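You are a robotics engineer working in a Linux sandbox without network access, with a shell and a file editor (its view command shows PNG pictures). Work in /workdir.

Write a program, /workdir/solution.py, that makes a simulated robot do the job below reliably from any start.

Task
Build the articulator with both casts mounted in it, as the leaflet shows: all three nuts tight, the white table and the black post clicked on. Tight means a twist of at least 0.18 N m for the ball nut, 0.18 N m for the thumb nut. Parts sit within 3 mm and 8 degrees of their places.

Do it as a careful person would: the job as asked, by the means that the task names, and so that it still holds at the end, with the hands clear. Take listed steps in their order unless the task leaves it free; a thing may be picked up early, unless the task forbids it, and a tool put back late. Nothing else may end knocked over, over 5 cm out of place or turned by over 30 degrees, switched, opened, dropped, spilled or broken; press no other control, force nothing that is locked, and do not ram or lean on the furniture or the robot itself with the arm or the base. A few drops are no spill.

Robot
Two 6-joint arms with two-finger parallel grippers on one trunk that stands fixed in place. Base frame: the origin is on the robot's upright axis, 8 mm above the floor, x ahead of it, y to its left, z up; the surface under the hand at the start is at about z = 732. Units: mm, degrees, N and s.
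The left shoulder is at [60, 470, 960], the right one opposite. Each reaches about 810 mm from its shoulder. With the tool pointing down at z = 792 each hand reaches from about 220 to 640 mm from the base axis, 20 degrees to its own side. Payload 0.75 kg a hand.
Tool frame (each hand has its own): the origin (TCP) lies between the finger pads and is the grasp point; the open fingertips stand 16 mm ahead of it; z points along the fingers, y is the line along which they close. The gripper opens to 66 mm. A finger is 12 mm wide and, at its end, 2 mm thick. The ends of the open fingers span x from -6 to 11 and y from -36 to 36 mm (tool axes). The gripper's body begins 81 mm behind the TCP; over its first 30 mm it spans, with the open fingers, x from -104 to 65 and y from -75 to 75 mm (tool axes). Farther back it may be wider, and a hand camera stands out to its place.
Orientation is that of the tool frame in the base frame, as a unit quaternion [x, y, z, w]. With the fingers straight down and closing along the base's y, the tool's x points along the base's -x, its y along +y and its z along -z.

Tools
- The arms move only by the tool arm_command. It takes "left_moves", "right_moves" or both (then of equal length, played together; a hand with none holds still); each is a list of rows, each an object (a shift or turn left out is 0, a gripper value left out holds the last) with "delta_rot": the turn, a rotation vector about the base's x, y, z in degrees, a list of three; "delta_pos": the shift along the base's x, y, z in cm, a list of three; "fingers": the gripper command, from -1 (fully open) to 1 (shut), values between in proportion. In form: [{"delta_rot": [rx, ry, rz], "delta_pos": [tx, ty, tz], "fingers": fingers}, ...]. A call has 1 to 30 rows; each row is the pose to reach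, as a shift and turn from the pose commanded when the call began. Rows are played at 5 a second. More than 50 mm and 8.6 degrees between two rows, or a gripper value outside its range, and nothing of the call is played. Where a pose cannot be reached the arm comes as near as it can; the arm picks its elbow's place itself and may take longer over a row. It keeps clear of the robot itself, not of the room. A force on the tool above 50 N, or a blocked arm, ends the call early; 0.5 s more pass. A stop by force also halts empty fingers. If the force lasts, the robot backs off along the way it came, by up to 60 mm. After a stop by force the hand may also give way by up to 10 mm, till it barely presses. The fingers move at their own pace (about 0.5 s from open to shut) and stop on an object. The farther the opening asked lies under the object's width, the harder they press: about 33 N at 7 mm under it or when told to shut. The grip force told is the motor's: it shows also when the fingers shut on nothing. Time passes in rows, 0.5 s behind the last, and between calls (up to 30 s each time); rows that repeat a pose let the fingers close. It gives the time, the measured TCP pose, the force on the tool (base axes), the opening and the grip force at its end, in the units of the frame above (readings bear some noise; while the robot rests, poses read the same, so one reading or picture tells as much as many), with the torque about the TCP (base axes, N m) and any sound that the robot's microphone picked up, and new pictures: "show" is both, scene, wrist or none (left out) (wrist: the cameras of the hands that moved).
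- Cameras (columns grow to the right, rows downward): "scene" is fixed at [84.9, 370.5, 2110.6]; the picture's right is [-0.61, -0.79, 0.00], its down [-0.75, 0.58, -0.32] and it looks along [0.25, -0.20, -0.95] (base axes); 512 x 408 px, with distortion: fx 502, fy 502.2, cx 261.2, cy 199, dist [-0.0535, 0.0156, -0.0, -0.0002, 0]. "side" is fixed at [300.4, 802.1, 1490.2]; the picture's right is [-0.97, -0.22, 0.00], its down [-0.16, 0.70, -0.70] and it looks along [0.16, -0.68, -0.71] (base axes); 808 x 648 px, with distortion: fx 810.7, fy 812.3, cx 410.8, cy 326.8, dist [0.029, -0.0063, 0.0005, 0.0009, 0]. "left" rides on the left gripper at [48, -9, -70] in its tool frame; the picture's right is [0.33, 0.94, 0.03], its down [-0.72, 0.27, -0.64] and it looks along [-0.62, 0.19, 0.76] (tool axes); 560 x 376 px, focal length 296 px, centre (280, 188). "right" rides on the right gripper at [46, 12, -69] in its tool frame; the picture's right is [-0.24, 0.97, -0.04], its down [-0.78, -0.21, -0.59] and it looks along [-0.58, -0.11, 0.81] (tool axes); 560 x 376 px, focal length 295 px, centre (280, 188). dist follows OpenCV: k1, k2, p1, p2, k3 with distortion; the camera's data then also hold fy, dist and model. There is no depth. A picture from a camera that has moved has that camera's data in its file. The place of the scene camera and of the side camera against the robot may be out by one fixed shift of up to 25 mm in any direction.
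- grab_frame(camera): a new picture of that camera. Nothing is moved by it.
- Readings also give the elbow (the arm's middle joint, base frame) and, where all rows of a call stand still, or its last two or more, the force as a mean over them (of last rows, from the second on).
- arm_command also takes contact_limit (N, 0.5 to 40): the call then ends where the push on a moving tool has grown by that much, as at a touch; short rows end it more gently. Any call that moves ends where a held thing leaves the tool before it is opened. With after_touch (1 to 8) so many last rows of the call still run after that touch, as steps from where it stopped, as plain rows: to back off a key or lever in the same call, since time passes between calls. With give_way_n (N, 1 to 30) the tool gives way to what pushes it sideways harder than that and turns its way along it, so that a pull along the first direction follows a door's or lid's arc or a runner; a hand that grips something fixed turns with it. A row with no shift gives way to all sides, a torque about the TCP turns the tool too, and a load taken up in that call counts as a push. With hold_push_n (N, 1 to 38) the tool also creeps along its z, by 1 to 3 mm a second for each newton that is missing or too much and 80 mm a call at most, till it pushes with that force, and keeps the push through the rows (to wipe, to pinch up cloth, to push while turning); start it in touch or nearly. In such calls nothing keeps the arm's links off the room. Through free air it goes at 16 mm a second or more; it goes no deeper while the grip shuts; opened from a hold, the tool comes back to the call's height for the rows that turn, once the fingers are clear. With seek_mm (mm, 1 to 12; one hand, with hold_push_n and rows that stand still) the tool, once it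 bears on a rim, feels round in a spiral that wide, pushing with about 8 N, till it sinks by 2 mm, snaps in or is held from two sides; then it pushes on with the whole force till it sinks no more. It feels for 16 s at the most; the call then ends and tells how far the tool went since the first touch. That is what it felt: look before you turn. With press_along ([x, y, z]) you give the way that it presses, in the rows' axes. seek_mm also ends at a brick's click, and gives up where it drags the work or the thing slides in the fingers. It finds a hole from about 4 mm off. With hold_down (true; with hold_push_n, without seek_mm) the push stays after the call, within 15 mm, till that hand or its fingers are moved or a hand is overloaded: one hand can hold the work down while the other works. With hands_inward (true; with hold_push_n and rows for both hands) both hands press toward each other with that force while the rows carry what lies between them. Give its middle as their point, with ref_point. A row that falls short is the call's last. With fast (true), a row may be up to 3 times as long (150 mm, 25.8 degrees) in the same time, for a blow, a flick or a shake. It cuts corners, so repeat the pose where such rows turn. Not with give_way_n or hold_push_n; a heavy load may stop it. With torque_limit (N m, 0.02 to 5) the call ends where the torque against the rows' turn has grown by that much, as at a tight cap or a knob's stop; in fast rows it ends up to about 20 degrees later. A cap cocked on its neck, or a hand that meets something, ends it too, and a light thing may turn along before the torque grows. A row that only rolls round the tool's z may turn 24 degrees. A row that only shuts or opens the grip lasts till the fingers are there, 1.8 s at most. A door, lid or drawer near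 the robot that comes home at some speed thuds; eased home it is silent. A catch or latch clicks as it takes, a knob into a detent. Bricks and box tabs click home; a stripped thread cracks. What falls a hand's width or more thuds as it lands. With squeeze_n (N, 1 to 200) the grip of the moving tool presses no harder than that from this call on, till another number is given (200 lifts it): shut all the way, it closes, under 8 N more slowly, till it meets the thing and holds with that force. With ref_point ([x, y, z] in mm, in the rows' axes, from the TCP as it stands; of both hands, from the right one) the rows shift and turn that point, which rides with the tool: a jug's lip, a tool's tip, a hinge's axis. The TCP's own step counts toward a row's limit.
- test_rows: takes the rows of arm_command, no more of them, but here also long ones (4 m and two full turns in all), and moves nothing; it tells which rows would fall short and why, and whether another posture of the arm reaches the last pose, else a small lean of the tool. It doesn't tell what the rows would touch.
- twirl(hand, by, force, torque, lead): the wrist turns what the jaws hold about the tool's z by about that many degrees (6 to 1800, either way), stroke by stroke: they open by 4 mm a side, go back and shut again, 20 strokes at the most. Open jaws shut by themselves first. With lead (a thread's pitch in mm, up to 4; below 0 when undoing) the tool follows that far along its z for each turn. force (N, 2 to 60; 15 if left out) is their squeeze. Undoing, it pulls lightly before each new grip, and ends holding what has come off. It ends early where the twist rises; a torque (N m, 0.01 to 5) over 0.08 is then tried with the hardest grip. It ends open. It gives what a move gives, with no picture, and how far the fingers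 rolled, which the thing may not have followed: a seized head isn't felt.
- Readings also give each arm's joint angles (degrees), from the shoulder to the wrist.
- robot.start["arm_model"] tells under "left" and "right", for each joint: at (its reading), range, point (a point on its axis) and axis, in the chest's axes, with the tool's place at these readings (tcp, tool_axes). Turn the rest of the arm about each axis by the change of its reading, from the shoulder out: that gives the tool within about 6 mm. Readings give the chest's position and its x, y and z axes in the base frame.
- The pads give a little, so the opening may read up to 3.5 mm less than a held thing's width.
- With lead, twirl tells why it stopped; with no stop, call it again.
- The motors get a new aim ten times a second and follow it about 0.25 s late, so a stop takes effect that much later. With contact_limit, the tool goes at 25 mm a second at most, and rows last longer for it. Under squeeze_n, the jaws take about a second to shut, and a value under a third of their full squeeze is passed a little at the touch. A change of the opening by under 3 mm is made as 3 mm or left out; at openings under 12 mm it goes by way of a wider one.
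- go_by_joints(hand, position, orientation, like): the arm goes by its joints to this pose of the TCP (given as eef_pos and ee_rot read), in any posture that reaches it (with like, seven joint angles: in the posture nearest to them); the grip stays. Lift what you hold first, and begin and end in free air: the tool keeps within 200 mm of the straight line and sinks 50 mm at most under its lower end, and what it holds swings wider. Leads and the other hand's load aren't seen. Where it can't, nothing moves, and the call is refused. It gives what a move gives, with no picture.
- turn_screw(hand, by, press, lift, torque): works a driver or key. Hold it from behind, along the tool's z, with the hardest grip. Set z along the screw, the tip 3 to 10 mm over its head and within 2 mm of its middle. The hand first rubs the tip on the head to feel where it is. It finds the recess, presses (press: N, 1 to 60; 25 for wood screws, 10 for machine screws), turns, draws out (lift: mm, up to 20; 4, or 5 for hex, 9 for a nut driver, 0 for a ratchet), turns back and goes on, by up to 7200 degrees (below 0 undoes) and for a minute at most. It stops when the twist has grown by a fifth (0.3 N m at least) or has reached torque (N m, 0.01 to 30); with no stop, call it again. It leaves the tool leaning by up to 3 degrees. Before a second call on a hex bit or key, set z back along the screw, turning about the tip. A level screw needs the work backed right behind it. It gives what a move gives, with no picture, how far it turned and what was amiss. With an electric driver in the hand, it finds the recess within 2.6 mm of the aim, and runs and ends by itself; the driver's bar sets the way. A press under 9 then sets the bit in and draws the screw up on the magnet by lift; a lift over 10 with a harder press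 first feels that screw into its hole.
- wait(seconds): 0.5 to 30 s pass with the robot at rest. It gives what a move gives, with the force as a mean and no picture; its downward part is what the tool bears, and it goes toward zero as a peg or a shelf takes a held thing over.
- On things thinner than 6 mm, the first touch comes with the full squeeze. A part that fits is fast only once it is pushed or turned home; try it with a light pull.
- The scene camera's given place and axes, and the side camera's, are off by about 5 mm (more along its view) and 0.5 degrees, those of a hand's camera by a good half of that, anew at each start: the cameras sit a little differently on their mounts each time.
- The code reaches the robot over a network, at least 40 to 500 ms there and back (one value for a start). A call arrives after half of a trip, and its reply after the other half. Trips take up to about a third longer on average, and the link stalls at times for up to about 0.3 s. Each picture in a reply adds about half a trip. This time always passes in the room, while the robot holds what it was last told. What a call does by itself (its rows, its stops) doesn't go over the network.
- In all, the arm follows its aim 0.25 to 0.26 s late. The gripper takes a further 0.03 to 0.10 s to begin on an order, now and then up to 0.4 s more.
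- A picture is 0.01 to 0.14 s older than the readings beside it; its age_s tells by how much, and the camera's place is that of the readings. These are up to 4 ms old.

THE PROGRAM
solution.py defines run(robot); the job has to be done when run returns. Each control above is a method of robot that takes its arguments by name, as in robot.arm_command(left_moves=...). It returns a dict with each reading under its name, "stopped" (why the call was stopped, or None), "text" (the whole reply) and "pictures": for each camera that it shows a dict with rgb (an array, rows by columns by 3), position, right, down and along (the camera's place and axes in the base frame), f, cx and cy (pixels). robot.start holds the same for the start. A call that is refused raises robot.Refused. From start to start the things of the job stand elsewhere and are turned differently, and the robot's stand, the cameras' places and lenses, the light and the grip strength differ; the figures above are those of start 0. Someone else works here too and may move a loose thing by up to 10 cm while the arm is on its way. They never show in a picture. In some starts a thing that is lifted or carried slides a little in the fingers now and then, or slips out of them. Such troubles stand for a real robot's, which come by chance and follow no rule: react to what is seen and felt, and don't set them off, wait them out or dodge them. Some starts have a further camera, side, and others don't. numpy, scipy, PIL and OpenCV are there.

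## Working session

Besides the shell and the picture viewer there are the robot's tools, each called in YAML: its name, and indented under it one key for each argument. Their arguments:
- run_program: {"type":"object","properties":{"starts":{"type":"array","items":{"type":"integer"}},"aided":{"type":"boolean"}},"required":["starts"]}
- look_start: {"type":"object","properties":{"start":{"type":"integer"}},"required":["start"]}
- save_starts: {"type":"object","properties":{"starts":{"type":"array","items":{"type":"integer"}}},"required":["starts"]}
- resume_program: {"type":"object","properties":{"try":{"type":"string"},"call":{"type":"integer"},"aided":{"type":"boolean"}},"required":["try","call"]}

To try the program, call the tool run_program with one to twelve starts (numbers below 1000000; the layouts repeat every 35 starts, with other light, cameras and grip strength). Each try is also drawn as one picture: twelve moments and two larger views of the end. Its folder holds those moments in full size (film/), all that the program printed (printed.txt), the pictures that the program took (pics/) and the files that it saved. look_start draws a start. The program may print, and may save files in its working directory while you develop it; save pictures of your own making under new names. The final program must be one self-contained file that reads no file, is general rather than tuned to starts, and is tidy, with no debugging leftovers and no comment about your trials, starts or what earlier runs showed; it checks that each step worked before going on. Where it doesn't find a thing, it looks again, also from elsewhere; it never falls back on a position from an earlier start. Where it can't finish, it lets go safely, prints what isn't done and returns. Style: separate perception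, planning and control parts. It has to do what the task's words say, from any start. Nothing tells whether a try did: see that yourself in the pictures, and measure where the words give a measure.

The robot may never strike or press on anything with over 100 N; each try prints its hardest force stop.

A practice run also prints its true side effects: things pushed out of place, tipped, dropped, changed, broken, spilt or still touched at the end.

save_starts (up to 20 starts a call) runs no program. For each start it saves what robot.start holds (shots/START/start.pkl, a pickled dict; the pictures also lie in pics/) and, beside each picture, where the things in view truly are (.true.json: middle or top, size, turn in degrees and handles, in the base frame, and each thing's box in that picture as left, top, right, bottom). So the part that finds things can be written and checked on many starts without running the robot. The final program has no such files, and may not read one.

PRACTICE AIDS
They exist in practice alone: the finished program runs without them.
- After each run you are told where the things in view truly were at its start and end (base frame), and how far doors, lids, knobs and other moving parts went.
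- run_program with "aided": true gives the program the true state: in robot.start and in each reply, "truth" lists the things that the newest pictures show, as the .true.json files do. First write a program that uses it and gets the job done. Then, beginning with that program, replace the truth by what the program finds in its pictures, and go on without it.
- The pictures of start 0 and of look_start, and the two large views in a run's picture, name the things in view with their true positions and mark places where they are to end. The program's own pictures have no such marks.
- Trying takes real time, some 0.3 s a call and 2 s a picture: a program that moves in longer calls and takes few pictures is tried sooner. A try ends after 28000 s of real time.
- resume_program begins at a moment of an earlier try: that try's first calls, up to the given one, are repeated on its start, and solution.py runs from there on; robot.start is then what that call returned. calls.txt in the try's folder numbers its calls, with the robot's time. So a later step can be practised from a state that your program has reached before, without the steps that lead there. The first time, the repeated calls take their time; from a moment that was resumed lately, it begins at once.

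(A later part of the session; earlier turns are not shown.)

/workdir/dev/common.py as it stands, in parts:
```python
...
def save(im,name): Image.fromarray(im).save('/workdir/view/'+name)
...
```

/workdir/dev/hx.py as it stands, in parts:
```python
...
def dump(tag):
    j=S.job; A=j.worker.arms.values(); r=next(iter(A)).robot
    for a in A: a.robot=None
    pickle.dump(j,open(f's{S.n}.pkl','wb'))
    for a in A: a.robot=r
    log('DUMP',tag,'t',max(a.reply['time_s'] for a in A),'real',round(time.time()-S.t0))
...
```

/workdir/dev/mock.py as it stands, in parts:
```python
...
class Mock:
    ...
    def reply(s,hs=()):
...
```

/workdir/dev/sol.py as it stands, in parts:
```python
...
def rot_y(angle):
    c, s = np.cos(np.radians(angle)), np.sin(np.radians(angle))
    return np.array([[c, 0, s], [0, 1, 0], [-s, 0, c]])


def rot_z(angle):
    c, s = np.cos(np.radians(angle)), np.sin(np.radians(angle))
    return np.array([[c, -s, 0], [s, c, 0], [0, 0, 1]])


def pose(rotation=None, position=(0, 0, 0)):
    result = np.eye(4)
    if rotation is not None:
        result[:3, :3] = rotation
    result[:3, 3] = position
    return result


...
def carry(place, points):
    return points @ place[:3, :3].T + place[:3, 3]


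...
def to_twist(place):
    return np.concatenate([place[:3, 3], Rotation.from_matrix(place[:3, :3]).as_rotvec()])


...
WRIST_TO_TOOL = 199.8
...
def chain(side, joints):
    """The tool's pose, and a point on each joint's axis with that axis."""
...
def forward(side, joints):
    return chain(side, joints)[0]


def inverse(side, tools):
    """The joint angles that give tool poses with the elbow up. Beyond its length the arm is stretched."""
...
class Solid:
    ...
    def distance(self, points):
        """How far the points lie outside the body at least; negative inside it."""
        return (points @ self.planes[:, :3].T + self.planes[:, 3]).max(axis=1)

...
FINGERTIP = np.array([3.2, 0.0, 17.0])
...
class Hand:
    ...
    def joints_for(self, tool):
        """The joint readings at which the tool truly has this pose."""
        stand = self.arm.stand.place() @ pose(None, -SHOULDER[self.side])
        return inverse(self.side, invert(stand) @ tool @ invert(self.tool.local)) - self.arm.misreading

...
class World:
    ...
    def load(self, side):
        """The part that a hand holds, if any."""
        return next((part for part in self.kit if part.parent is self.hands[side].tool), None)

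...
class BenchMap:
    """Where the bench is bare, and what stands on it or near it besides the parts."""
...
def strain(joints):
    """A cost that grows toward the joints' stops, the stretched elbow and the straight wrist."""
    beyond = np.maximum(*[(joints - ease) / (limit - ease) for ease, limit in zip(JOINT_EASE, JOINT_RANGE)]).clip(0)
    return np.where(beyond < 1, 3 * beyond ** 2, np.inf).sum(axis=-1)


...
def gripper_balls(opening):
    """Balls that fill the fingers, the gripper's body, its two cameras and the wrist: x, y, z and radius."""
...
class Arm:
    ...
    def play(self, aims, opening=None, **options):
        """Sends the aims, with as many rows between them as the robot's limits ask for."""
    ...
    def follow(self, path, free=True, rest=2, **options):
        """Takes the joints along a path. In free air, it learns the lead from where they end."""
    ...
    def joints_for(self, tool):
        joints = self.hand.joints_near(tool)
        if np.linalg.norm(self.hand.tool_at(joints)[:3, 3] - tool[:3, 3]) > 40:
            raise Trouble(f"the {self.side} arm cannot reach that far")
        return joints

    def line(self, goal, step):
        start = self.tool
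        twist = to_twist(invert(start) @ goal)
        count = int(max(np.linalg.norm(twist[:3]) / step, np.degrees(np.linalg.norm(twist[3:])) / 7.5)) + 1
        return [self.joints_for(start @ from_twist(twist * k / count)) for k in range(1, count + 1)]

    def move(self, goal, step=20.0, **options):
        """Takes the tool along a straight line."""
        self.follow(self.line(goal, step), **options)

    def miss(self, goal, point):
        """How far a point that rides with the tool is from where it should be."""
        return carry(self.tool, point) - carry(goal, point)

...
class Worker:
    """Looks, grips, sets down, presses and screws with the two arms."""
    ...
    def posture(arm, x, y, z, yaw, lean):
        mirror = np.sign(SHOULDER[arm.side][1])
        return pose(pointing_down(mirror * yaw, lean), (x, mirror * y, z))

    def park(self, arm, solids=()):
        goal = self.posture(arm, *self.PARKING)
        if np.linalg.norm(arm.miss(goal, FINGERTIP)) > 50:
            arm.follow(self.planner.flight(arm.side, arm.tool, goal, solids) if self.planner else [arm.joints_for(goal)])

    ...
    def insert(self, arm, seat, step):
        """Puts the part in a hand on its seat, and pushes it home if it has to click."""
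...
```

```bash
cd /workdir && cat dev/hx.py build.sh lg solution.py dev/ed.py; ls dev; df -h . | tail -1
```

```text
"""dev harness: logging, pickling, resume"""
import sol,pickle,copyreg,time,os,traceback,glob
from sol import *
from PIL import Image
np.set_printoptions(precision=1,suppress=True,linewidth=250)
KIND={'articulator frame':FRAME,'upper arm':ARM,'cross bar':CROSS_BAR,'black mounting plate':BLACK_PLATE,'red mounting plate':RED_PLATE,'wax bite':WAX,'yellow mounted cast':YELLOW_CAST,'blue mounted cast':BLUE_CAST,'pin table':TABLE,'thumb nut':THUMB_NUT,'ball nut':BALL_NUT,'column':COLUMN,'prop post':POST,'incisal pin':PIN}
def kind_of(n): return next(k for k in KIT if k.name==n)
def shape_of(n): return kind_of(n).shape
sol.kind_of=kind_of; sol.shape_of=shape_of; kind_of.__module__=shape_of.__module__='sol'
copyreg.pickle(Kind,lambda k:(kind_of,(k.name,))); copyreg.pickle(Shape,lambda s:(shape_of,(next(k.name for k in KIT if k.shape is s),)))
class S: n=0; job=None; depth=0; pic=0; truth=[]; shots=[]
def log(*a): print(f'{S.n:4d}'+' '*S.depth,*a,file=open('log.txt','a'))
def f(v): return '('+' '.join(f'{x:.1f}' for x in v)+')'
def extra(r):
    t=r['text'].split('chest axes')[-1].strip().split('\n')[1:]
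    return ' | '.join(l for l in t if l.strip() and not l.startswith(('stopped','stops so far')) and 'mean force' not in l and '.png' not in l and not l.startswith(('pictures','truth')))[:300]
class Rob:
    def __init__(s,r): s.r=r; s.start=r.start; s.Refused=r.Refused
    def arm_command(s,**kw):
        r=s.r.arm_command(**kw); S.n+=1
        if r.get('pictures') and 'truth' in r: S.truth=r['truth']
        e=extra(r)
        if r['stopped'] or e: log('!!',r['stopped'] or '',e)
        return r
def state(p):
    W=S.job.world; F=W.part(FRAME); P=p.place(); c=carry(W.sized(P),p.shape.centre)
    o=f'bel {f(c)} y{heading(P[:3,0]):.0f} t{angle_between(P[:3,2],UP):.1f}'
    T=[t for t in S.truth if KIND.get(t['name']) is p.kind]
    if T:
        t=min(T,key=lambda t:np.linalg.norm(t['centre']-c)); o+=f" | true-bel {f(t['centre']-c)} y{t['yaw']:.0f} t{t.get('tilt',0):.0f}"
        tf=[t for t in S.truth if KIND.get(t['name']) is FRAME]
        if tf and p.parent is F:
            tf=tf[0]; o+=' inframe '+f((rot_z(tf['yaw']).T@(np.array(t['centre'])-tf['centre'])+(0,0,tf['size'][2]/2-t['size'][2]/2))/W.scale+(F.shape.centre-p.shape.centre)*(1,1,0))
    if p.parent is F: o+=' loc '+f(p.local[:3,3]/W.scale)
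    return o
def overlay(arm,parts,tag):
    W=S.job.world; sh=arm.shot(); im=cv2.resize((255*(arm.reply['pictures'][arm.side]['rgb']/255.)**.7).astype(np.uint8),None,fx=2,fy=2,interpolation=cv2.INTER_CUBIC)
    for p in parts:
        c=Contour(sh.view,p.shape,W.belief.relation(arm.hand.camera,p)[0],W.scale,W.screens(arm.hand,p))
        for u in np.round(c.pixels*2+.5).astype(int): im[u[1]:u[1]+2,u[0]:u[0]+2]=(255,0,255)
    Image.fromarray(im).save(f'o{S.n:04d}_{tag}.jpg',quality=88)
def wrap_(cls,name,after=None,before=None,indent=False):
    fn=getattr(cls,name)
    def g(self,*a,**k):
        if before: before(self,*a,**k)
        S.depth+=indent
        try: r=fn(self,*a,**k)
        except Trouble as e:
            if not hasattr(e,'told'): e.told=1; log('TROUBLE',e)
            raise
        finally: S.depth-=indent
        if after: after(self,r,*a,**k)
        return r
    setattr(cls,name,g)
def dump(tag):
    j=S.job; A=j.worker.arms.values(); r=next(iter(A)).robot
    for a in A: a.robot=None
    pickle.dump(j,open(f's{S.n}.pkl','wb'))
    for a in A: a.robot=r
    log('DUMP',tag,'t',max(a.reply['time_s'] for a in A),'real',round(time.time()-S.t0))
def ft(a): return f"F{f(a.reply[a.side+'_ft_force'])} T{a.reply[a.side+'_torque'][2]} w{a.opening} tip{f(carry(a.tool,FINGERTIP))}"
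def tool(T): return f'lean {np.degrees(np.arctan2(-T[2,0],-T[2,2])):.0f} tilt {np.degrees(np.arcsin(T[2,1])):.0f}'
def install():
    for n in ('search','put_down','hover','insert','push_home','touch','screw','recover','let_go','tighten','tour','poke'):
        if hasattr(Worker,n): wrap_(Worker,n,before=lambda s,*a,n=n,**k:log(n),indent=True)
    wrap_(Worker,'pick',before=lambda s,a,p,g:log('pick',a.side,p.kind.name,tool(p.place()@g.tool),'q',a.hand.joints_for(p.place()@g.tool).round()),indent=True)
    wrap_(Worker,'look',lambda s,r,a,p,*_,**k:(log(f'look {p.kind.name} {r:.2f}',state(p)),overlay(a,[p],p.kind.name.split()[0])))
    def law(s,r,a,*_,**k):
        p=s.world.load(a.side); log('work',r,state(s.frame),*(['\n'+' '*(9+S.depth),state(p)] if p else [])); overlay(a,[s.frame]+[q for q in s.world.parts if q is p or q.parent is s.frame],'work')
    wrap_(Worker,'look_at_work',law)
    def rec(W,sh,p):
        a=S.job.worker.arms[sh.side]; pickle.dump((W,(a.side,a.reply['pictures'][a.side],a.joints,a.ways,a.opening),W.kit.index(p),S.truth),open(f'w{S.n:04d}_{W.kit.index(p)}.pkl','wb'))
    wrap_(World,'watch',before=rec)
    def fa(F,p,shots,area): pickle.dump((F,p,[(s.side,s.view.raw,s.joints,s.ways,s.opening) for s in shots],area,S.truth),open(f'f{S.n:04d}.pkl','wb'))
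    wrap_(Finder,'find_again',lambda F,r,p,*_:log('found',r,state(p)),fa); wrap_(View,'__init__',lambda v,r,p:setattr(v,'raw',p))
    wrap_(Arm,'wiggle',lambda a,r,p:log('wiggled',ft(a)),lambda a,p:log('wiggle',ft(a)))
    wrap_(Worker,'lower',lambda s,r,a,pl,*_,**k:log('lower',r,f(s.world.load(a.side).place()[:3,3]-pl()[:3,3]),tool(a.tool),ft(a)))
    wrap_(Worker,'close_on',lambda s,r,a,p,g:log('shut',round(g.width,1),ft(a)))
    wrap_(Arm,'settle',lambda a,r,g,p,*_,**k:log('settle',f(a.miss(g,p))))
    wrap_(Arm,'press',lambda a,r,F,*_,**k:log('press',a.side,F,ft(a)))
    wrap_(Arm,'spin',lambda a,r,*_,**k:log('spin',r,round(a.joints[5]),ft(a)))
    wrap_(Arm,'play',lambda a,r,*_,**k:print(S.n,int(a.side=='left'),int(r),*np.round([*a.aim,*a.joints,*a.reply[a.side+'_ft_force'],*a.reply[a.side+'_torque'],a.burden,a.reply['time_s']],2),file=open('aims.txt','a')))
    wrap_(Arm,'lift',lambda a,r,*_:log('burden',round(a.burden,1)))
    wrap_(Job,'mount',before=lambda j,p,st:dump('== '+st.kind.name))
    wrap_(Job,'place_frame',before=lambda j:dump('== frame'))
    wrap_(Arm,'shot',lambda a,r:S.shots.append((a.side,a.reply['pictures'][a.side],a.joints,a.ways,a.opening)) if not S.job.worker.planner else 0)
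    def sv(s,r): pickle.dump((S.start,S.shots),open('survey.pkl','wb')); S.shots=[]; log('scale',round(s.world.scale,3),'bench',round(s.world.bench_height,1),*[a.hand.arm.errors[:6] for a in s.arms.values()])
    wrap_(Worker,'survey',sv)
def main(robot,steps=99):
    S.t0=time.time(); install(); R=Rob(robot); S.start=robot.start; init=Job.__init__
    def make(j,r):
        S.job=j
        if robot.start['time_s']>1:
            fn=open('/workdir/dev/resume.txt').read().strip(); S.n=int(os.path.basename(fn)[1:-4]); vars(j).update(vars(pickle.load(open(fn,'rb'))))
            for a in j.worker.arms.values(): a.robot=r
        else: init(j,r)
    Job.__init__=make
    def stop(j,p,st):
        if len(j.mounted)>=steps or os.path.exists('/workdir/STOP'): raise KeyboardInterrupt
    wrap_(Job,'mount',before=stop)
    try: sol.run(R); log('END',len(S.job.mounted),'real',round(time.time()-S.t0))
    except KeyboardInterrupt: dump('stop')
    except Exception: log('CRASH',traceback.format_exc()[-1200:]); print('CRASH')
    if S.shots: pickle.dump((S.start,S.shots),open('survey.pkl','wb'))
#!/bin/bash
cd /workdir && cat src/[0-9]*.py > dev/sol.py && python -c "import ast;ast.parse(open('dev/sol.py').read())"
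#!/bin/bash
# lg RUN_START from to [grep -v pattern]
d=$(ls -d /workdir/runs/*$1 | tail -1)
awk -v a=${2:-0} -v b=${3:-9999} '/^ *[0-9]+ /{n=$1} n>=a&&n<=b' $d/log.txt | grep -v "${4:-zzzz}" | sed 's/  */ /g; s/true-bel/d/; s/-0\.0/0/g; s/\.0\([ )]\)/\1/g' | cut -c1-${W:-170}
import sys; sys.path.insert(0,'/workdir/dev')
import hx
def run(robot):
    hx.Job.ATTEMPTS=1
    hx.main(robot)
def sub(fn,*pairs):
    fn='/workdir/src/'+fn if '/' not in fn else fn
    s=open(fn).read()
    for a,b in pairs:
        assert s.count(a)==1,(fn,a,s.count(a)); s=s.replace(a,b)
    open(fn,'w').write(s)
def between(fn,a,b,new):
    fn='/workdir/src/'+fn; s=open(fn).read(); i=s.index(a); j=s.index(b,i+1) if b else len(s); open(fn,'w').write(s[:i]+new+s[j:])
__pycache__
aims.py
arm0.py
ba.npy
ba.py
cal.py
cal2.py
cls.py
cmdfit.py
col.pkl
col.py
common.py
cover.py
crops.py
ctl.py
e_screw.py
e_tight.py
ed.py
exp.py
fing.pkl
fing.py
fing2.py
fix.py
fric.py
fric2.py
fric3.py
hx.py
kin.py
log.txt
maps.py
mfit.py
mock.py
off.py
ov.pkl
ov.py
reach.py
rect.py
resume.txt
sfm.py
show.py
sol.py
sol_old.py
stats.py
sv.py
t1.py
t2.py
t3.py
tf.py
tm.py
tp.py
w0.pkl
w1.pkl
w20.pkl
/dev/vda        252G  6.2G   75G   8% /
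```

```bash
cd /workdir && W=150 ./lg 6_start47 495 545 "spin\|settle" | head -60; grep -h "scale" runs/02[56]*/log.txt | cut -c1-120
```

```text
 496 work False bel (320 -21.2 792.6) y77 t0 | d (-13 1.2 1.4) y-51 t0
 496 look thumb nut 0.30 bel (317.9 -20.1 869) y76 t0.3 | d (-8.9 2.1 1) y-94 t0 inframe (-0.3 1 119.7) loc (0.6 0.4 119.6)
 496 DUMP == black post t 1354.4 real 2179
 496 pick left black post lean 45 tilt -0 q [-28. 31. 125. -83. 46. 145.]
 498 look black post 0.27 bel (319.1 164.3 759.2) y78 t90 | d (-10.1 0.7 1.8) y78 t91
 499 look black post 0.40 bel (319.3 164.3 759.3) y78 t90 | d (-10.3 0.7 1.7) y78 t91
 504 shut 12.7 F(-0.7 1.6 -0.7) T06 w11.8 tip(319.1 162.1 758.7)
 505 look black post 0.15 bel (321 164.1 790.5) y-79 t90.2 | d (-10 0.9 1.5) y161 t90
 505 put_down
 507 look black post 0.33 bel (489.8 279.7 795.1) y-90 t0.7 | d (-10.8 0.3 -1.1) y89 t1
 508 look black post 0.32 bel (491.1 279.6 767.1) y-90 t0.2 | d (-11.1 -0.6 -2.1) y90 t0
 512 lower True (0.6 -1.3 2.2) lean -45 tilt -0 F(-8.1 1.7 9.7) T-0.18 w11.8 tip(490.2 277.2 756.2)
 512 let_go
 515 look black post 0.57 bel (490.5 278.4 759) y-90 t0 | d (-10.5 0.6 0) y89 t0
 515 pick left black post lean 0 tilt -0 q [-23. 38. 90. -3. 54. 96.]
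 517 look black post 0.54 bel (490.4 278.3 759) y-90 t0 | d (-10.4 0.7 0) y89 t0
 518 look black post 0.55 bel (490.4 278.3 759) y-90 t0 | d (-10.4 0.7 0) y89 t0
 521 shut 13.1 F(-5.6 4 3.7) T04 w11.8 tip(490.7 278 758.1)
 522 look black post 0.25 bel (489.6 278.4 789.3) y-90 t0.2 | d (-10.6 0.6 0.7) y89 t0
 522 insert
 522 hover
 523 look black post 0.23 bel (265.9 -8.6 922.8) y-89 t0.2 | d (-8.9 0.6 0.2) y91 t0
 523 work False bel (320 -21.1 792.7) y77 t0 | d (-13 1.1 1.3) y-51 t0 
 bel (265.9 -8.9 922.9) y-89 t0.2 | d (-8.9 0.9 0.1) y91 t0
 523 search
 528 found 0 bel (320 -21.1 48.2) y77 t0 | d (-13 1.1 745.8) y-51 t0
 528 tour
  22 scale 1.0 bench 733.5 [ 0.   0.1 -0.2  0.7  2.3 -2. ] [-0.2 -0.2  0.3  1.5  0.  -0.8]
  22 scale 0.986 bench 746.1 [-0.5 -0.2 -0.4  2.8 -1.8 -0.3] [ 0.6 -0.3 -0.1 -0.9 -3.3  0.9]
  22 scale 1.005 bench 733.0 [-0.9  0.  -0.5  1.4 -1.1  2.1] [-1.1  0.1  0.1  2.1 -0.3 -0. ]
  22 scale 1.003 bench 733.1 [ 0.1  0.2 -0.4  0.7  2.3 -2.1] [-0.2 -0.4  0.4  1.5 -0.1 -0.9]
  22 scale 0.963 bench 730.2 [-0.2 -0.4  0.7  0.3 -1.1 -1.8] [ 0.4 -0.1  0.2 -1.6 -0.5 -3. ]
  22 scale 1.027 bench 745.0 [-0.2  0.1  0.3  0.7 -0.6  0.2] [ 0.5  0.2 -0.4 -1.6  0.3 -0.4]
  22 scale 1.026 bench 742.6 [-1.  -0.1  0.2  1.4 -2.1 -3.7] [-0.3  0.   0.1 -0.6  1.5 -2.6]
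  22 scale 0.986 bench 745.3 [-0.7  0.1 -0.5  2.8 -1.9 -0.2] [ 0.3 -0.4 -0.1 -0.9 -3.3  0.9]
  22 scale 1.03 bench 737.9 [-0.6  0.1  0.1  1.3 -2.1 -1.5] [-0.3  0.3 -0.4 -0.   0.8 -2.7]
  22 scale 1.008 bench 735.8 [ 0.7 -0.1 -0.  -2.5  1.  -2. ] [ 0.   0.1 -0.1 -0.2  1.4 -3.2]
  22 scale 0.96 bench 747.0 [-0.5  0.1  0.1  1.9 -0.8  0.5] [ 0.4 -0.2  0.2 -0.7 -1.  -1.2]
  22 scale 0.999 bench 731.4 [ 0.3 -0.1  0.1 -0.6  0.2 -0.6] [ 0.3 -0.1  0.3 -0.4 -1.4 -1.2]
  22 scale 0.962 bench 741.7 [ 0.  -0.2 -0.2  0.5 -1.2 -1.1] [-0.4  0.2 -0.4  1.9 -1.9  3.4]
```

```bash
cd /workdir && cat dev/tp.py dev/mock.py dev/tf.py dev/mfit.py dev/show.py; ls runs | tr '\n' ' '
```

```text
from tf import *
def desc(leg,p):
    T=p.place()@leg.grasp.tool; tl=np.degrees(np.arcsin(T[2,1])); ln=np.degrees(np.arctan2(-T[2,0],-T[2,2]))
    return f"{leg.side[0]}{ln:.0f}"+(f"t{tl:.0f}" if abs(tl)>1 else '')+(f"({leg.cost:.0f})" if leg.cost>6 else '')
for i in map(int,sys.argv[1:]):
    W,B=fake(i); P=Planner(W,B); F=W.part(FRAME); t=time.time(); site=P.site(STEPS); t1=time.time()-t; o=[]; im=mapim(W,B)
    def bring(p,seat,sides=SHOULDER,step=None):
        s=[]
        for k in range(4):
            leg,c=P.next_leg(p,seat,sides,step)
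            if not leg.side: s.append('FAIL'); break
            s.append(desc(leg,p)); p.local=invert(W.bench.place())@leg.place@leg.twin
            if leg.place is seat: break
        p.local=invert(W.bench.place())@seat; o.append(p.kind.name.split()[-1][:3].replace('cas',p.kind.name[:3]).replace('pla',p.kind.name[:3])+':'+'>'.join(s).replace('-0','0'))
    if site is not None: bring(F,site)
    for st in STEPS:
        p=next(p for p in W.parts if p.kind is st.kind and p.parent is W.bench)
        bring(p,P.seat(st,F.place()),P.screwing_sides(st,F.place(),P.layout()) if st.fastening=='screw' else SHOULDER,st); W.belief.hand_over(p,F)
    print(i,f'{t1:.0f}s {time.time()-t-t1:.0f}s',F.place()[:2,3].round(),round(heading(F.place()[:3,0])),*o,flush=True); np.save(f'/tmp/im{i}',im)
# kinematic stand-in for crash checks
import sys,os
from tf import *
import hx
from common import start
class Mock:
    class Refused(Exception): pass
    def __init__(s,i):
        s.start=start(i); s.q={h:joint_reading(s.start,h) for h in SHOULDER}; s.C={h:shift(z=9)@forward(h,s.q[h]) for h in SHOULDER}; s.w={h:66. for h in SHOULDER}; s.n=s.rows=s.k=0; s.warn=set()
    def reply(s,hs=()):
        o=dict(s.start); o['text']=''; o['stopped']=None; o['pictures']={h:dict(s.start['pictures'][h],rgb=s.start['pictures'][h]['rgb']*0) for h in hs}; s.n+=1
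        for h in SHOULDER:
            a=hx.S.job.worker.arms[h]; aim=inverse(h,s.C[h]); q=s.q[h]
            for _ in range(4): q=np.clip(s.q[h],aim-a.lead(q,np.ones(6)),aim-a.lead(q,-np.ones(6)))
            s.q[h]=q; T=forward(h,q)
            o[h+'_eef_pos']=T[:3,3]; o[h+'_ee_rot']=Rotation.from_matrix(T[:3,:3]).as_quat(); o[h+'_gripper_width']=s.w[h]; o[h+'_torque']=[0,0,.4]
            o[h+'_joint angles']=np.insert(q*((-1,1,1,-1,1,-1) if h=='left' else 1),2,0)
        return o
    def arm_command(s,show='none',**kw):
        hs=[h for h in SHOULDER if h+'_moves' in kw]
        for h in SHOULDER: s.C[h]=forward(h,hx.S.job.worker.arms[h].aim)
        for h in hs:
            M=[dict()]+kw[h+'_moves']; k=3 if kw.get('fast') else 1; assert len(M)<=31; C=s.C[h]
            for a,r in zip(M,M[1:]):
                Rr=[Rotation.from_rotvec(r.get('delta_rot',[0,0,0]),degrees=True) for r in (a,r)]
                assert np.degrees((Rr[0].inv()*Rr[1]).magnitude())<8.6*k and np.linalg.norm(np.subtract(a.get('delta_pos',0),r.get('delta_pos',0)))<5*k
                s.C[h]=pose(Rr[1].as_matrix()@C[:3,:3],C[:3,3]+10*np.array(r['delta_pos'])); q=inverse(h,s.C[h])
                if (q[1]>71.5 or q[2]<17 or q[4]>127 or abs(q[5])>176 or abs(q[3])>130 or q[4]<12) and s.n//8 not in s.warn: s.warn.add(s.n//8); print('LIMIT',s.n,h,q.round())
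            if 'fingers' in r: s.w[h]=max(33*(1-r['fingers']),getattr(s,'held',0))
        o=s.reply(hs if show!='none' else ())
        if 'torque_limit' in kw:
            s.k+=1
            if s.k%3==0: o['stopped']='torque'
        return o
if __name__=='__main__':
    os.makedirs('/tmp/mock',exist_ok=True); os.chdir('/tmp/mock'); os.system('rm -f /tmp/mock/*'); i=int(sys.argv[1]); m=Mock(i); W,B=fake(i)
    sol.World=lambda st:W
    def survey(s): sol.World=World; s.tour(); s.planner=Planner(W,B)
    Worker.survey=survey; World.see=lambda *a,**k:0.2; hx.overlay=lambda *a:0
    co=Worker.close_on
    def close(s,a,p,g): m.held=g.width-1; co(s,a,p,g); m.held=0
    Worker.close_on=close
    def check(j,a,p,st): p.local=j.worker.planner.seat(st,np.eye(4)); ck(j,a,p,st)
    ck=Job.check; Job.check=check
    Worker.push_home=lambda s,a,p:setattr(a,"clicked",True)
    hx.main(m); print('ok',m.n,m.rows); os.system('grep -A14 CRASH log.txt')
from sol import *
import common,glob,pickle,time,sys
from common import grid,save
np.set_printoptions(precision=1,suppress=True,linewidth=250)
KIND={'articulator frame':FRAME,'upper arm':ARM,'cross bar':CROSS_BAR,'black mounting plate':BLACK_PLATE,'red mounting plate':RED_PLATE,'wax bite':WAX,'yellow mounted cast':YELLOW_CAST,'blue mounted cast':BLUE_CAST,'pin table':TABLE,'thumb nut':THUMB_NUT,'ball nut':BALL_NUT,'column':COLUMN,'prop post':POST,'incisal pin':PIN}
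import copyreg,sol
def kind_of(n): return next(k for k in KIT if k.name==n)
def shape_of(n): return kind_of(n).shape
sol.kind_of=kind_of; sol.shape_of=shape_of; kind_of.__module__=shape_of.__module__='sol'
copyreg.pickle(Kind,lambda k:(kind_of,(k.name,))); copyreg.pickle(Shape,lambda s:(shape_of,(next(k.name for k in KIT if k.shape is s),)))
STARTS=[2,3,5,7,9,12,19,20,21,25,28,31]
def load(i,run='*'):
    st,L=pickle.load(open(sorted(glob.glob(f'/workdir/runs/{run}_start{i}/survey.pkl'))[-1],'rb'))
    return st,[Shot(h,View(p),q,w,o) for h,p,q,w,o in L]
def errors(W,T):
    o=[]; A=np.array([carry(W.sized(p.place()),p.shape.centre) for p in W.parts if p.kind is not STAND]); B=np.array([min((t['centre'] for t in T),key=lambda t:np.linalg.norm(t-c)) for c in A]); g=np.linalg.norm(A-B-np.median(A-B,0),axis=1)<8; A,B=A[g],B[g]; R=Rotation.align_vectors(B-B.mean(0),A-A.mean(0))[0].as_matrix(); G=pose(R,B.mean(0)-R@A.mean(0)); o.append(str((A-B).mean(0)))
    for p in W.kit:
        if not p.parent: o.append(f'MISSING {p.kind.name}'); continue
        if p.kind is STAND: continue
        P=G@p.place(); c=carry(W.sized(P),p.shape.centre); t=min((t for t in T if KIND[t['name']] is p.kind),key=lambda t:np.linalg.norm(t['centre']-c))
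        d=c-t['centre']; dy=wrap(heading(P[:3,2])-t['yaw']) if p.kind is POST else wrap(heading(P[:3,0])-t['yaw'],p.kind.period) if p.kind.period else 0
        tl=angle_between(P[:3,2],UP)-t.get('tilt',0)
        if np.linalg.norm(d)>2.5 or abs(dy)>4 or abs(tl)>4: o.append(f'{p.kind.name} {d} {dy:.0f} {tl:.0f}')
    return o
def det(i):
    st,shots=load(i); W=World(st); F=Finder(W)
    for s in shots: W.see_fingers(s)
    F.learn_bench_colour(shots); F.find_kit(shots); return W,F,shots
if __name__=='__main__':
  for i in [int(a) for a in sys.argv[1:]] or STARTS:
    t=time.time(); W,F,shots=det(i); print(i,round(time.time()-t),round(W.scale,3),errors(W,common.truth(i%35)),np.array([getattr(p,'ev',0) for p in W.kit]),flush=True)
def crops(W,shots,c,parts=(),r=45,k=2):
    o=[]
    for s in shots:
        h=W.recall(s); p=carry(invert(h.camera.place()),np.array(c,float)); u=s.view.project(p)
        if p[2]<30 or not s.view.contains(u) or hidden(p[None],h.finger_screens())[0]: continue
        im=cv2.resize(cv2.getRectSubPix(s.view.image.astype(np.uint8),(2*r,2*r),tuple(u)),None,fx=k,fy=k,interpolation=cv2.INTER_CUBIC)
        for q in parts:
            if q.parent:
                for v in ((Contour(s.view,q.shape,W.belief.relation(h.camera,q)[0],W.scale).pixels-u+r)*k).astype(int):
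                    if 0<=v.min() and v.max()<2*r*k: im[v[1],v[0]]=(255,0,255)
        o.append(im)
    return (o+[np.zeros((2*r*k,2*r*k,3),np.uint8)]*8)[:8]
def mapim(W,B):
    im=np.dstack([np.clip(B.heights*1.2+60*(B.heights>0),0,255),B.bare*110,B.bare*0]).astype(np.uint8)
    im[B.footprints({p:p.place() for p in W.parts})>0]=(90,90,255)
    for s in B.solids[1:]: im[B.draw([s.corners])>0]|=np.uint8((0,128,200))
    return im[::-1,::-1].copy()

def fake(i):
    """world from truth, bench map from real survey if there is one"""
    import os
    T=common.truth(i); W=World(common.start(i)); z=np.median([t['centre'][2]-t['size'][2]/2 for t in T if 'plate' in t['name'] or 'cast' in t['name']]); W.bench.local=shift(z=z)
    W.belief.scale=max(next(t for t in T if t['name']=='cross bar')['size'])/129.8
    for t in T:
        k=KIND[t['name']]; p=next(p for p in W.kit if p.kind is k and not p.parent); h=t['centre'][2]-z-(6.7 if k is POST else t['size'][2]/2)
        p.parent=W.bench; p.local=resting(k.shape,rot_z(t['yaw'])@rot_y(90*(k is POST)),np.r_[t['centre'][:2],h*(h>3)],W.scale)
    B=BenchMap.__new__(BenchMap); B.world=W; B.spots=S=level_grid(WORK_AREA,B.STEP); st=common.start(i); V=[]
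    for c in ('scene','side'):
        p=st['pictures'][c]; R=np.array([p['right'],p['down'],p['along']]); K=np.array([[p['f'],0,p['cx']],[0,p.get('fy',p['f']),p['cy']],[0,0,1]])
        pr=lambda X:cv2.projectPoints((X-p['position'])@R.T,np.zeros(3),np.zeros(3),K,np.array(p['dist'],float))[0][:,0]
        import json
        J=json.load(open(glob.glob(f'/workdir/shots/{i}/pics/*{c}.true.json')[0]))['things']; key=[k for k in J[0] if 'box' in k][0]
        d=np.median([np.reshape(t[key],(2,2)).mean(0)-.5-pr(np.array([t['centre']],float))[0] for t in J if key in t],0)
        u=np.float32(pr(S.reshape(-1,3)+(0,0,z+4))+d).reshape(*S.shape[:2],2); v=View(p); im=v.read(v.image,u); ok=v.contains(u)
        b=np.median(colour_of(im[ok&(abs(S[...,0]-450)<130)&(im.max(2)>70)]),0); V.append([v.read(v.tint(n,b),u)*ok for n in (('bench','shade'),('teal',),('white','steel','floor'))])
    bare,teal,paper=np.max(V,0); bare=np.uint8(bare>.5)
    pin=W.part(PIN).local[:3,3]*(1,1,0); sd=W.part(STAND); sd.parent=W.bench
    sd.local=max((pose(rot_z(y),pin-rot_z(y)@(19.3,-71.6,0)) for y in range(-30,31)),key=lambda P:teal[B.footprints({sd:P})>0].mean())
    kn=cv2.dilate(B.footprints({p:p.place() for p in W.parts}),disc(8)); B.solids=[B.ROBOT_FOOT,*B.find_leaflet(bare|kn,paper-.5-(bare|kn))]
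    per=[p for p in W.parts if p.kind in (WAX,CROSS_BAR,ARM)]; stg=cv2.dilate(B.footprints({p:p.place() for p in W.parts if p not in per}),disc(6))
    racks=cv2.morphologyEx(cv2.morphologyEx(np.uint8(teal>.5)&~stg,cv2.MORPH_OPEN,disc(1))|B.footprints({p:p.place() for p in per}),cv2.MORPH_CLOSE,disc(3))
    hull=B.draw([np.array([p.place()[:3,3] for p in W.parts if p.place()[0,3]<540])])
    B.bare=cv2.morphologyEx(bare|hull,cv2.MORPH_CLOSE,disc(6))&~racks; B.heights=np.float32(racks*RACK_HEIGHT); B.broad_heights=cv2.dilate(B.heights,disc(7)); return W,B
# helpers for fitting shape dimensions
from common import *
import sol,kin,inspect,re
from sol import *
from scipy.spatial import cKDTree
def campose(p):
    R=np.array([p['right'],p['down'],p['along']]).T; U,_,Vt=np.linalg.svd(R); return pose(U@Vt,p['position'])
class Model:
    def __init__(s,fn,**fixed):
        s.fn,s.fixed=fn,fixed
        s.d={k:np.array(v.default,float) for k,v in inspect.signature(fn).parameters.items() if k not in fixed}
        s.x=np.concatenate([v.ravel() for v in s.d.values()]); s.x0=s.x.copy(); s.build()
    def kw(s,x):
        o={};i=0
        for k,v in s.d.items(): o[k]=x[i:i+v.size].reshape(v.shape) if v.shape else float(x[i]); i+=v.size
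        return o
    def build(s):
        pcs=s.fn(**s.kw(s.x),**s.fixed); s.shape=sh=Shape(pcs); C=np.vstack([p.corners for p in pcs]); off=0; rec=[]
        for p in pcs:
            a,b,_,_=p.edges(); t=cKDTree(p.corners); ia=t.query(a)[1]+off; ib=t.query(b)[1]+off; off+=len(p.corners)
            n=np.ceil(np.linalg.norm(b-a,axis=1)/Shape.STEP).astype(int)
            r=np.array([(i,j,(k+.5)/m) for i,j,m in zip(ia,ib,n) for k in range(m)])
            P=C[r[:,0].astype(int)]*(1-r[:,2:])+C[r[:,1].astype(int)]*r[:,2:]
            q=sh.sample(p)[0]
            if len(q): rec.append(r[cKDTree(P).query(q)[1]])
        r=np.vstack(rec); D=np.zeros((len(r),3,len(s.x)))
        for k in range(len(s.x)):
            x=s.x.copy(); x[k]+=1e-3; d=(np.vstack([p.corners for p in s.fn(**s.kw(x),**s.fixed)])-C)/1e-3
            D[:,:,k]=d[r[:,0].astype(int)]*(1-r[:,2:])+d[r[:,1].astype(int)]*r[:,2:]
        s.D=D; s.unit=1/np.maximum(np.linalg.norm(D,axis=1).max(0),.5)
    def text(s,x=None,nd=1):
        f=lambda v:'('+', '.join(f(u) for u in v)+')' if np.ndim(v) else str(round(float(v),nd if abs(v)>1.5 else 2))
        return [f'{k}={f(v)}' for k,v in s.kw(s.x if x is None else x).items()]
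    def write(s):
        p='/workdir/src/2_shapes.py'; t=open(p).read(); n=s.fn.__name__
        args=[f'{k}={v}' for k,v in s.fixed.items()]+s.text(); lines=[f'def {n}(']
        for a in args:
            if len(lines[-1])+len(a)>116: lines[-1]=lines[-1].rstrip(); lines.append(' '*(len(n)+5))
            lines[-1]+=a+', '
        open(p,'w').write(re.sub(r'def '+n+r'\(.*?\):\n','\n'.join(lines)[:-2]+'):\n',t,count=1,flags=re.S))
def rows(c,m,win):
    g,cl=c.measure(win+.4); w=c.weights*cl/(1+(g/win)**2)**2*.5
    J=np.einsum('ni,nij->nj',c.normals,c.motion)
    return g,w,J,np.einsum('ni,nik->nk',J[:,:3],m.D[c.index])
def overlay(rgb,pts,size=None,gam=.7,pad=8):
    im=(255*(rgb/255.)**gam).astype(np.uint8); k=1; o=np.zeros(2)
    if size:
        lo,hi=pts.min(0),pts.max(0); k=size/((hi-lo).max()+2*pad); o=size/2-k*(lo+hi)/2
        im=cv2.warpAffine(im,np.array([[k,0,o[0]],[0,k,o[1]]]),(size,size),flags=cv2.INTER_CUBIC)
    u=np.round(pts*k+o).astype(int); u=u[(u>=0).all(1)&(u<np.array(im.shape[1::-1])-1).all(1)]
    im=np.ascontiguousarray(im); im[u[:,1],u[:,0]]=(255,0,255)
    if size: im[u[:,1],u[:,0]+1]=(255,0,255); im[u[:,1]+1,u[:,0]]=(0,255,0)
    return im
from common import *
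import sys
# show.py run_start n n n [run_start n n]
fs=[]
for a in sys.argv[1:]:
    if not a.isdigit(): d=sorted(glob.glob(f'/workdir/runs/*{a}'))[-1]
    else: fs.append(sorted(glob.glob(f'{d}/o{int(a):04d}*'))[-1])
k=float(os.environ.get('K',.5)); save(grid([np.array(Image.open(f)) for f in fs],min(len(fs),3 if k<=.5 else 2),k,[os.path.basename(f) for f in fs]),'a.png')
003_start15 004_start0 005_start0 006_start0 006_start1 006_start20 007_start1 008_start21 009_start21 010_start0 011_start0 012_start0 013_start0 014_start0 015_start0 016_start0 016_start1 017_start0 017_start1 017_start2 017_start3 018_start0 018_start1 018_start3 019_start0 020_start0 021_start0 022_start0 023_start0 024_start12 024_start19 024_start2 024_start20 024_start21 024_start25 024_start28 024_start3 024_start31 024_start5 024_start7 024_start9 025_start0 025_start12 025_start6 026_start35 026_start36 026_start38 026_start43 026_start47 026_start50 026_start52 026_start54 026_start56 026_start66 027_start35 028_start35 029_start35 030_start66 031_start56 031_start66 032_start56 
```

```bash
cd /workdir && W=130 ./lg 6_start47 476 496 "settle" | head -40; for s in 6_start36 6_start52 6_start54 5_start6; do echo $s; ./lg $s | awk '/== thumb/{p=1} /== black post/{p=0} p' | grep -A9 "spin False" | grep spin | awk '{print $4,$8,$9}' | tr '\n' ';'; echo; done; ls runs/026_start47 | grep -v "^[osw][0-9]"
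```

```text
 477 spin True 162 F(-2 3.8 -2.8) T0.03 w23.1 tip(318.5 -21.6 865.8)
 481 work True bel (319.9 -21.3 792.6) y77 t0 | d (-8.9 1.3 1.4) y77 t0
 481 look thumb nut 0.27 bel (317.8 -21.5 869) y77 t0.1 | d (-8.8 1.5 1) y-121 t0 inframe (-0.5 0.1 119.7) loc (-0.7 0.2 119.7)
 483 shut 24.6 F(2.9 -5.8 5.2) T03 w23.1 tip(317.9 -21.7 866.6)
 485 spin True 160 F(-2.4 4.5 -0.2) T0.28 w23.1 tip(318.9 -20.6 866.4)
 489 work False bel (319.9 -21.3 792.6) y77 t0 | d (-11.9 0.3 1.4) y-53 t0
 489 look thumb nut 0.32 bel (318.3 -20.9 868.6) y77 t0.2 | d (-9.3 1.9 1.4) y-87 t0 inframe (-1 0.2 119.7) loc (0 -0.1 119.2)
 491 shut 24.6 F(-8.9 14.3 1.5) T0.01 w23.1 tip(318.4 -21.1 866.1)
 492 !! stopped in row 2 (left hand): the torque grew by the amount asked; the commanded pose is now the measured one 
 492 spin False -163 F(3.4 -4.7 2.1) T-0.32 w23.1 tip(318.6 -21 866.1)
 492 tighten
 493 spin True -160 F(-4.4 6.6 18.5) T0.43 w23.1 tip(318.5 -20.5 865.8)
 493 let_go
 496 work False bel (320 -21.2 792.6) y77 t0 | d (-13 1.2 1.4) y-51 t0
 496 look thumb nut 0.30 bel (317.9 -20.1 869) y76 t0.3 | d (-8.9 2.1 1) y-94 t0 inframe (-0.3 1 119.7) loc (0.6 0.4 119.6)
 496 DUMP == black post t 1354.4 real 2179
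 496 pick left black post lean 45 tilt -0 q [-28. 31. 125. -83. 46. 145.]
6_start36
151 T-0.31 w22.9;154 T0.32 w22.9;
6_start52
14 T-0.25 w23.7;17 T0.29 w23.7;20 T0.37 w23.7;
6_start54
72 T-0.19 w22.6;75 T0.3 w22.6;79 T0.34 w22.6;
5_start6
37 T-0.15 w24.2;41 T0.22 w24.2;45 T0.24 w24.2;49 T0.29 w24.2;53 T0.25 w24.2;57 T0.18 w23.8;61 T0.27 w23.4;64 T0.42 w23.4;
calls.txt
f0528.pkl
f0550.pkl
film
film.png
log.txt
pics
printed.txt
solution.py
survey.pkl
```

```bash
cd /workdir && cp solution.py dev/stub.py && cat > solution.py <<'E'
import sys; sys.path.insert(0,'/workdir/dev')
from sol import *
import pickle
def run(robot):
    w=Worker(robot); rnd=np.random.default_rng(1); out=[]
    for side,m in (('left',-1),('right',1)):
        a=w.arms[side]; w.park(a.partner); a.follow([a.joints_for(w.posture(a,380,150,1000,0,0))])
        O=forward(side,a.aim); n=0
        while n<330:
            wr=np.array([rnd.uniform(90,270),-m*rnd.uniform(-120,480),rnd.uniform(880,1180)])
            R=rot_z(rnd.uniform(0,360))@rot_y(180-rnd.uniform(0,50))@rot_z(rnd.uniform(0,360))
            T=pose(R,wr+WRIST_TO_TOOL*R[:,2]); q=inverse(side,T)
            if T[0,3]<185 or T[2,3]<750 or not np.isfinite(strain(q)) or np.abs(forward(side,q)-T).max()>1: continue
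            r=robot.test_rows(**{side+'_moves':[dict(delta_pos=((T[:3,3]-O[:3,3])/10).tolist(),delta_rot=np.degrees(to_twist(pose(R@O[:3,:3].T))[3:]).tolist())]})
            out.append((side,q,r['text'])); n+=1
    pickle.dump(out,open('probe.pkl','wb'))
    a.follow([a.joints_for(w.posture(a,420,150,850,0,0))])
    for k in range(6):
        j=a.joints; ok=a.play([a.aim-(0,1.0,0,0,0,0),a.aim],contact_limit=0.5); print(ok,a.reply['stopped'],(a.joints-j).round(2))
        G=w.posture(a,420+10*k,150,850+(-1)**k*20,0,0); a.move(G); print(a.miss(G,FINGERTIP).round(1))
E
```

```text
(no output)
```

run_program:
  starts: [0]
  aided: true

```text
start 0: the program ran to its end; ended at 228 s after 677 calls; force stops 0; side effects: none; picture: runs/033_start0/film.png
truly, at the start (base frame, mm): articulator frame middle [446.0, 88.0, 782.0], turned -96.0 degrees; column middle [417.0, 413.0, 765.0], turned -156.0 degrees; column middle [331.0, 430.0, 765.0], turned -33.0 degrees; cross bar middle [581.0, 294.0, 753.0], turned 71.0 degrees; black mounting plate middle [574.0, -53.0, 740.0], turned -112.0 degrees; yellow mounted cast middle [635.0, -157.0, 751.0], turned -31.0 degrees; wax bite middle [536.0, -166.0, 752.0], turned -98.0 degrees; blue mounted cast middle [371.0, -95.0, 754.0], turned 174.0 degrees; red mounting plate middle [589.0, 48.0, 747.0], turned -54.0 degrees; upper arm middle [484.0, 305.0, 758.0], turned -104.0 degrees; incisal pin middle [397.0, 198.0, 797.0], turned -70.0 degrees; ball nut middle [337.0, 75.0, 746.0], turned 117.0 degrees; ball nut middle [286.0, 73.0, 746.0], turned -61.0 degrees; pin table middle [290.0, 163.0, 739.0], turned 175.0 degrees; thumb nut middle [450.0, -74.0, 740.0], turned 59.0 degrees; prop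 post middle [542.0, 405.0, 739.0], turned 141.0 degrees
truly, at the end (base frame, mm): articulator frame middle [446.0, 88.0, 782.0], turned -96.0 degrees; column middle [417.0, 413.0, 765.0], turned -156.0 degrees; column middle [331.0, 430.0, 765.0], turned -33.0 degrees; cross bar middle [581.0, 294.0, 753.0], turned 71.0 degrees; black mounting plate middle [574.0, -53.0, 740.0], turned -112.0 degrees; yellow mounted cast middle [635.0, -157.0, 751.0], turned -31.0 degrees; wax bite middle [536.0, -166.0, 752.0], turned -98.0 degrees; blue mounted cast middle [371.0, -95.0, 754.0], turned 174.0 degrees; red mounting plate middle [589.0, 48.0, 747.0], turned -54.0 degrees; upper arm middle [484.0, 305.0, 758.0], turned -104.0 degrees; incisal pin middle [397.0, 198.0, 797.0], turned -70.0 degrees; ball nut middle [337.0, 75.0, 746.0], turned 117.0 degrees; ball nut middle [286.0, 73.0, 746.0], turned -61.0 degrees; pin table middle [290.0, 163.0, 739.0], turned 175.0 degrees; thumb nut middle [450.0, -74.0, 740.0], turned 59.0 degrees; prop post middle [542.0, 405.0, 739.0], turned 141.0 degrees
False stopped in row 1 (right hand): the force on the tool changed by as much as was asked; the commanded pose now lies on the row's line, as far along as the tool got [-0.02 -0.01  0.07 -0.21  0.08  0.  ]
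[-2.1 -0.3 -3.9]
False stopped in row 1 (right hand): the force on the tool changed by as much as was asked; the commanded pose now lies on the row's line, as far along as the tool got [ 0.02 -0.22 -0.    0.11  0.01  0.  ]
[ 2.7  1.1 -0.6]
False stopped in row 1 (right hand): the force on the tool changed by as much as was asked; the commanded pose now lies on the row's line, as far along as the tool got [-0.    0.01 -0.05 -0.1   0.03  0.  ]
[ 2.9 -2.2 -0.7]
False stopped in row 2 (right hand): the force on the tool changed by as much as was asked; the commanded pose now lies on the row's line, as far along as the tool got [ 0.02 -0.34 -0.35 -0.09  0.32  0.  ]
[-1.2 -1.3 -0.9]
False stopped in row 1 (right hand): the force on the tool changed by as much as was asked; the commanded pose now lies on the row's line, as far along as the tool got [ 0.01  0.02 -0.02 -0.1  -0.32  0.  ]
[ 0.4 -0.8 -1.5]
False stopped in row 1 (right hand): the force on the tool changed by as much as was asked; the commanded pose now lies on the row's line, as far along as the tool got [-0.02 -0.51 -0.01 -0.11 -0.1   0.  ]
[-0.5  0.2 -1.4]
```

```bash
cd /workdir/dev && cp stub.py ../solution.py && cat > /tmp/pr.py <<'E'
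import sys; sys.path.insert(0,'/workdir/dev')
from sol import *
import pickle,collections,re
np.set_printoptions(precision=0,suppress=True,linewidth=250)
D=pickle.load(open('/workdir/runs/033_start0/probe.pkl','rb'))
print(collections.Counter(re.sub(r'[-\d.]+','',t)[:90] for _,_,t in D).most_common(6))
import cv2
im=np.full((700,1400,3),255,np.uint8); B=gripper_balls(66.0); rows=[]
for s,q,t in D:
    T,P,A=chain(s,q); m=1 if s=='left' else -1; w=P[3]; bad="body" in t
    pts=carry(T,B[:,:3]); g=(BenchMap.ROBOT_FOOT.distance(pts)-B[:,3]).min()
    if g<5 or ('short' in t and not bad): continue
    c=(255,0,0) if bad else (0,150,0)
    cv2.circle(im,(int(130+m*w[1]),int(3*(w[0]-70))),3,c,-1); cv2.circle(im,(int(700+2*(w[2]-870)),int(3*(w[0]-70))),3,c,-1)
    if bad: i=np.argmin(pts[:,0]-B[:,3]); rows.append([*(w*(1,m,1)),*(pts[i]*(1,m,1)-(B[i,3],0,0)),g,q[0]*m])
for x in (100,150,200,250): cv2.line(im,(0,3*(x-70)),(1400,3*(x-70)),(0,0,0)); cv2.putText(im,str(x),(640,3*(x-70)),0,.6,(0,0,0))
for y in range(-100,500,100): cv2.putText(im,str(y),(120+y,20),0,.5,(0,0,0))
for z in range(900,1200,100): cv2.putText(im,str(z),(690+2*(z-870),20),0,.5,(0,0,0))
from PIL import Image; Image.fromarray(im[:640]).save('/workdir/view/a.png')
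rows=np.array(rows); print(len(rows)); print(rows[np.argsort(-rows[:,0])][:14])
E
python /tmp/pr.py
```

```text
[('every row is in reach', 442), ('left hand would fall short: row  (row : joint  at its end ( is at the shoulder); short by ', 71), ("right hand would fall short: row  (row : the arm would meet the robot's body; short by  mm", 56), ('right hand would fall short: row  (row : joint  at its end ( is at the shoulder); short by', 51), ("left hand would fall short: row  (row : the arm would meet the robot's body; short by  mm ", 40)]
8
[[ 261.  462. 1066.  153.  453.  988.   24.   -2.]
 [ 220.  441. 1051.  124.  458.  963.    9.  -10.]
 [ 209.  450. 1025.  122.  522.  962.    8.   -8.]
 [ 200.  454. 1051.  131.  458.  947.    6.   -7.]
 [ 190.  469. 1054.  109.  433.  963.   21.   -0.]
 [ 137.  389. 1042.   92.  389. 1042.   29.  -46.]
 [ 109.  339. 1025.   64.  339. 1025.   11.  -69.]
 [  95.  386. 1066.   50.  386. 1066.   53.  -67.]]
```

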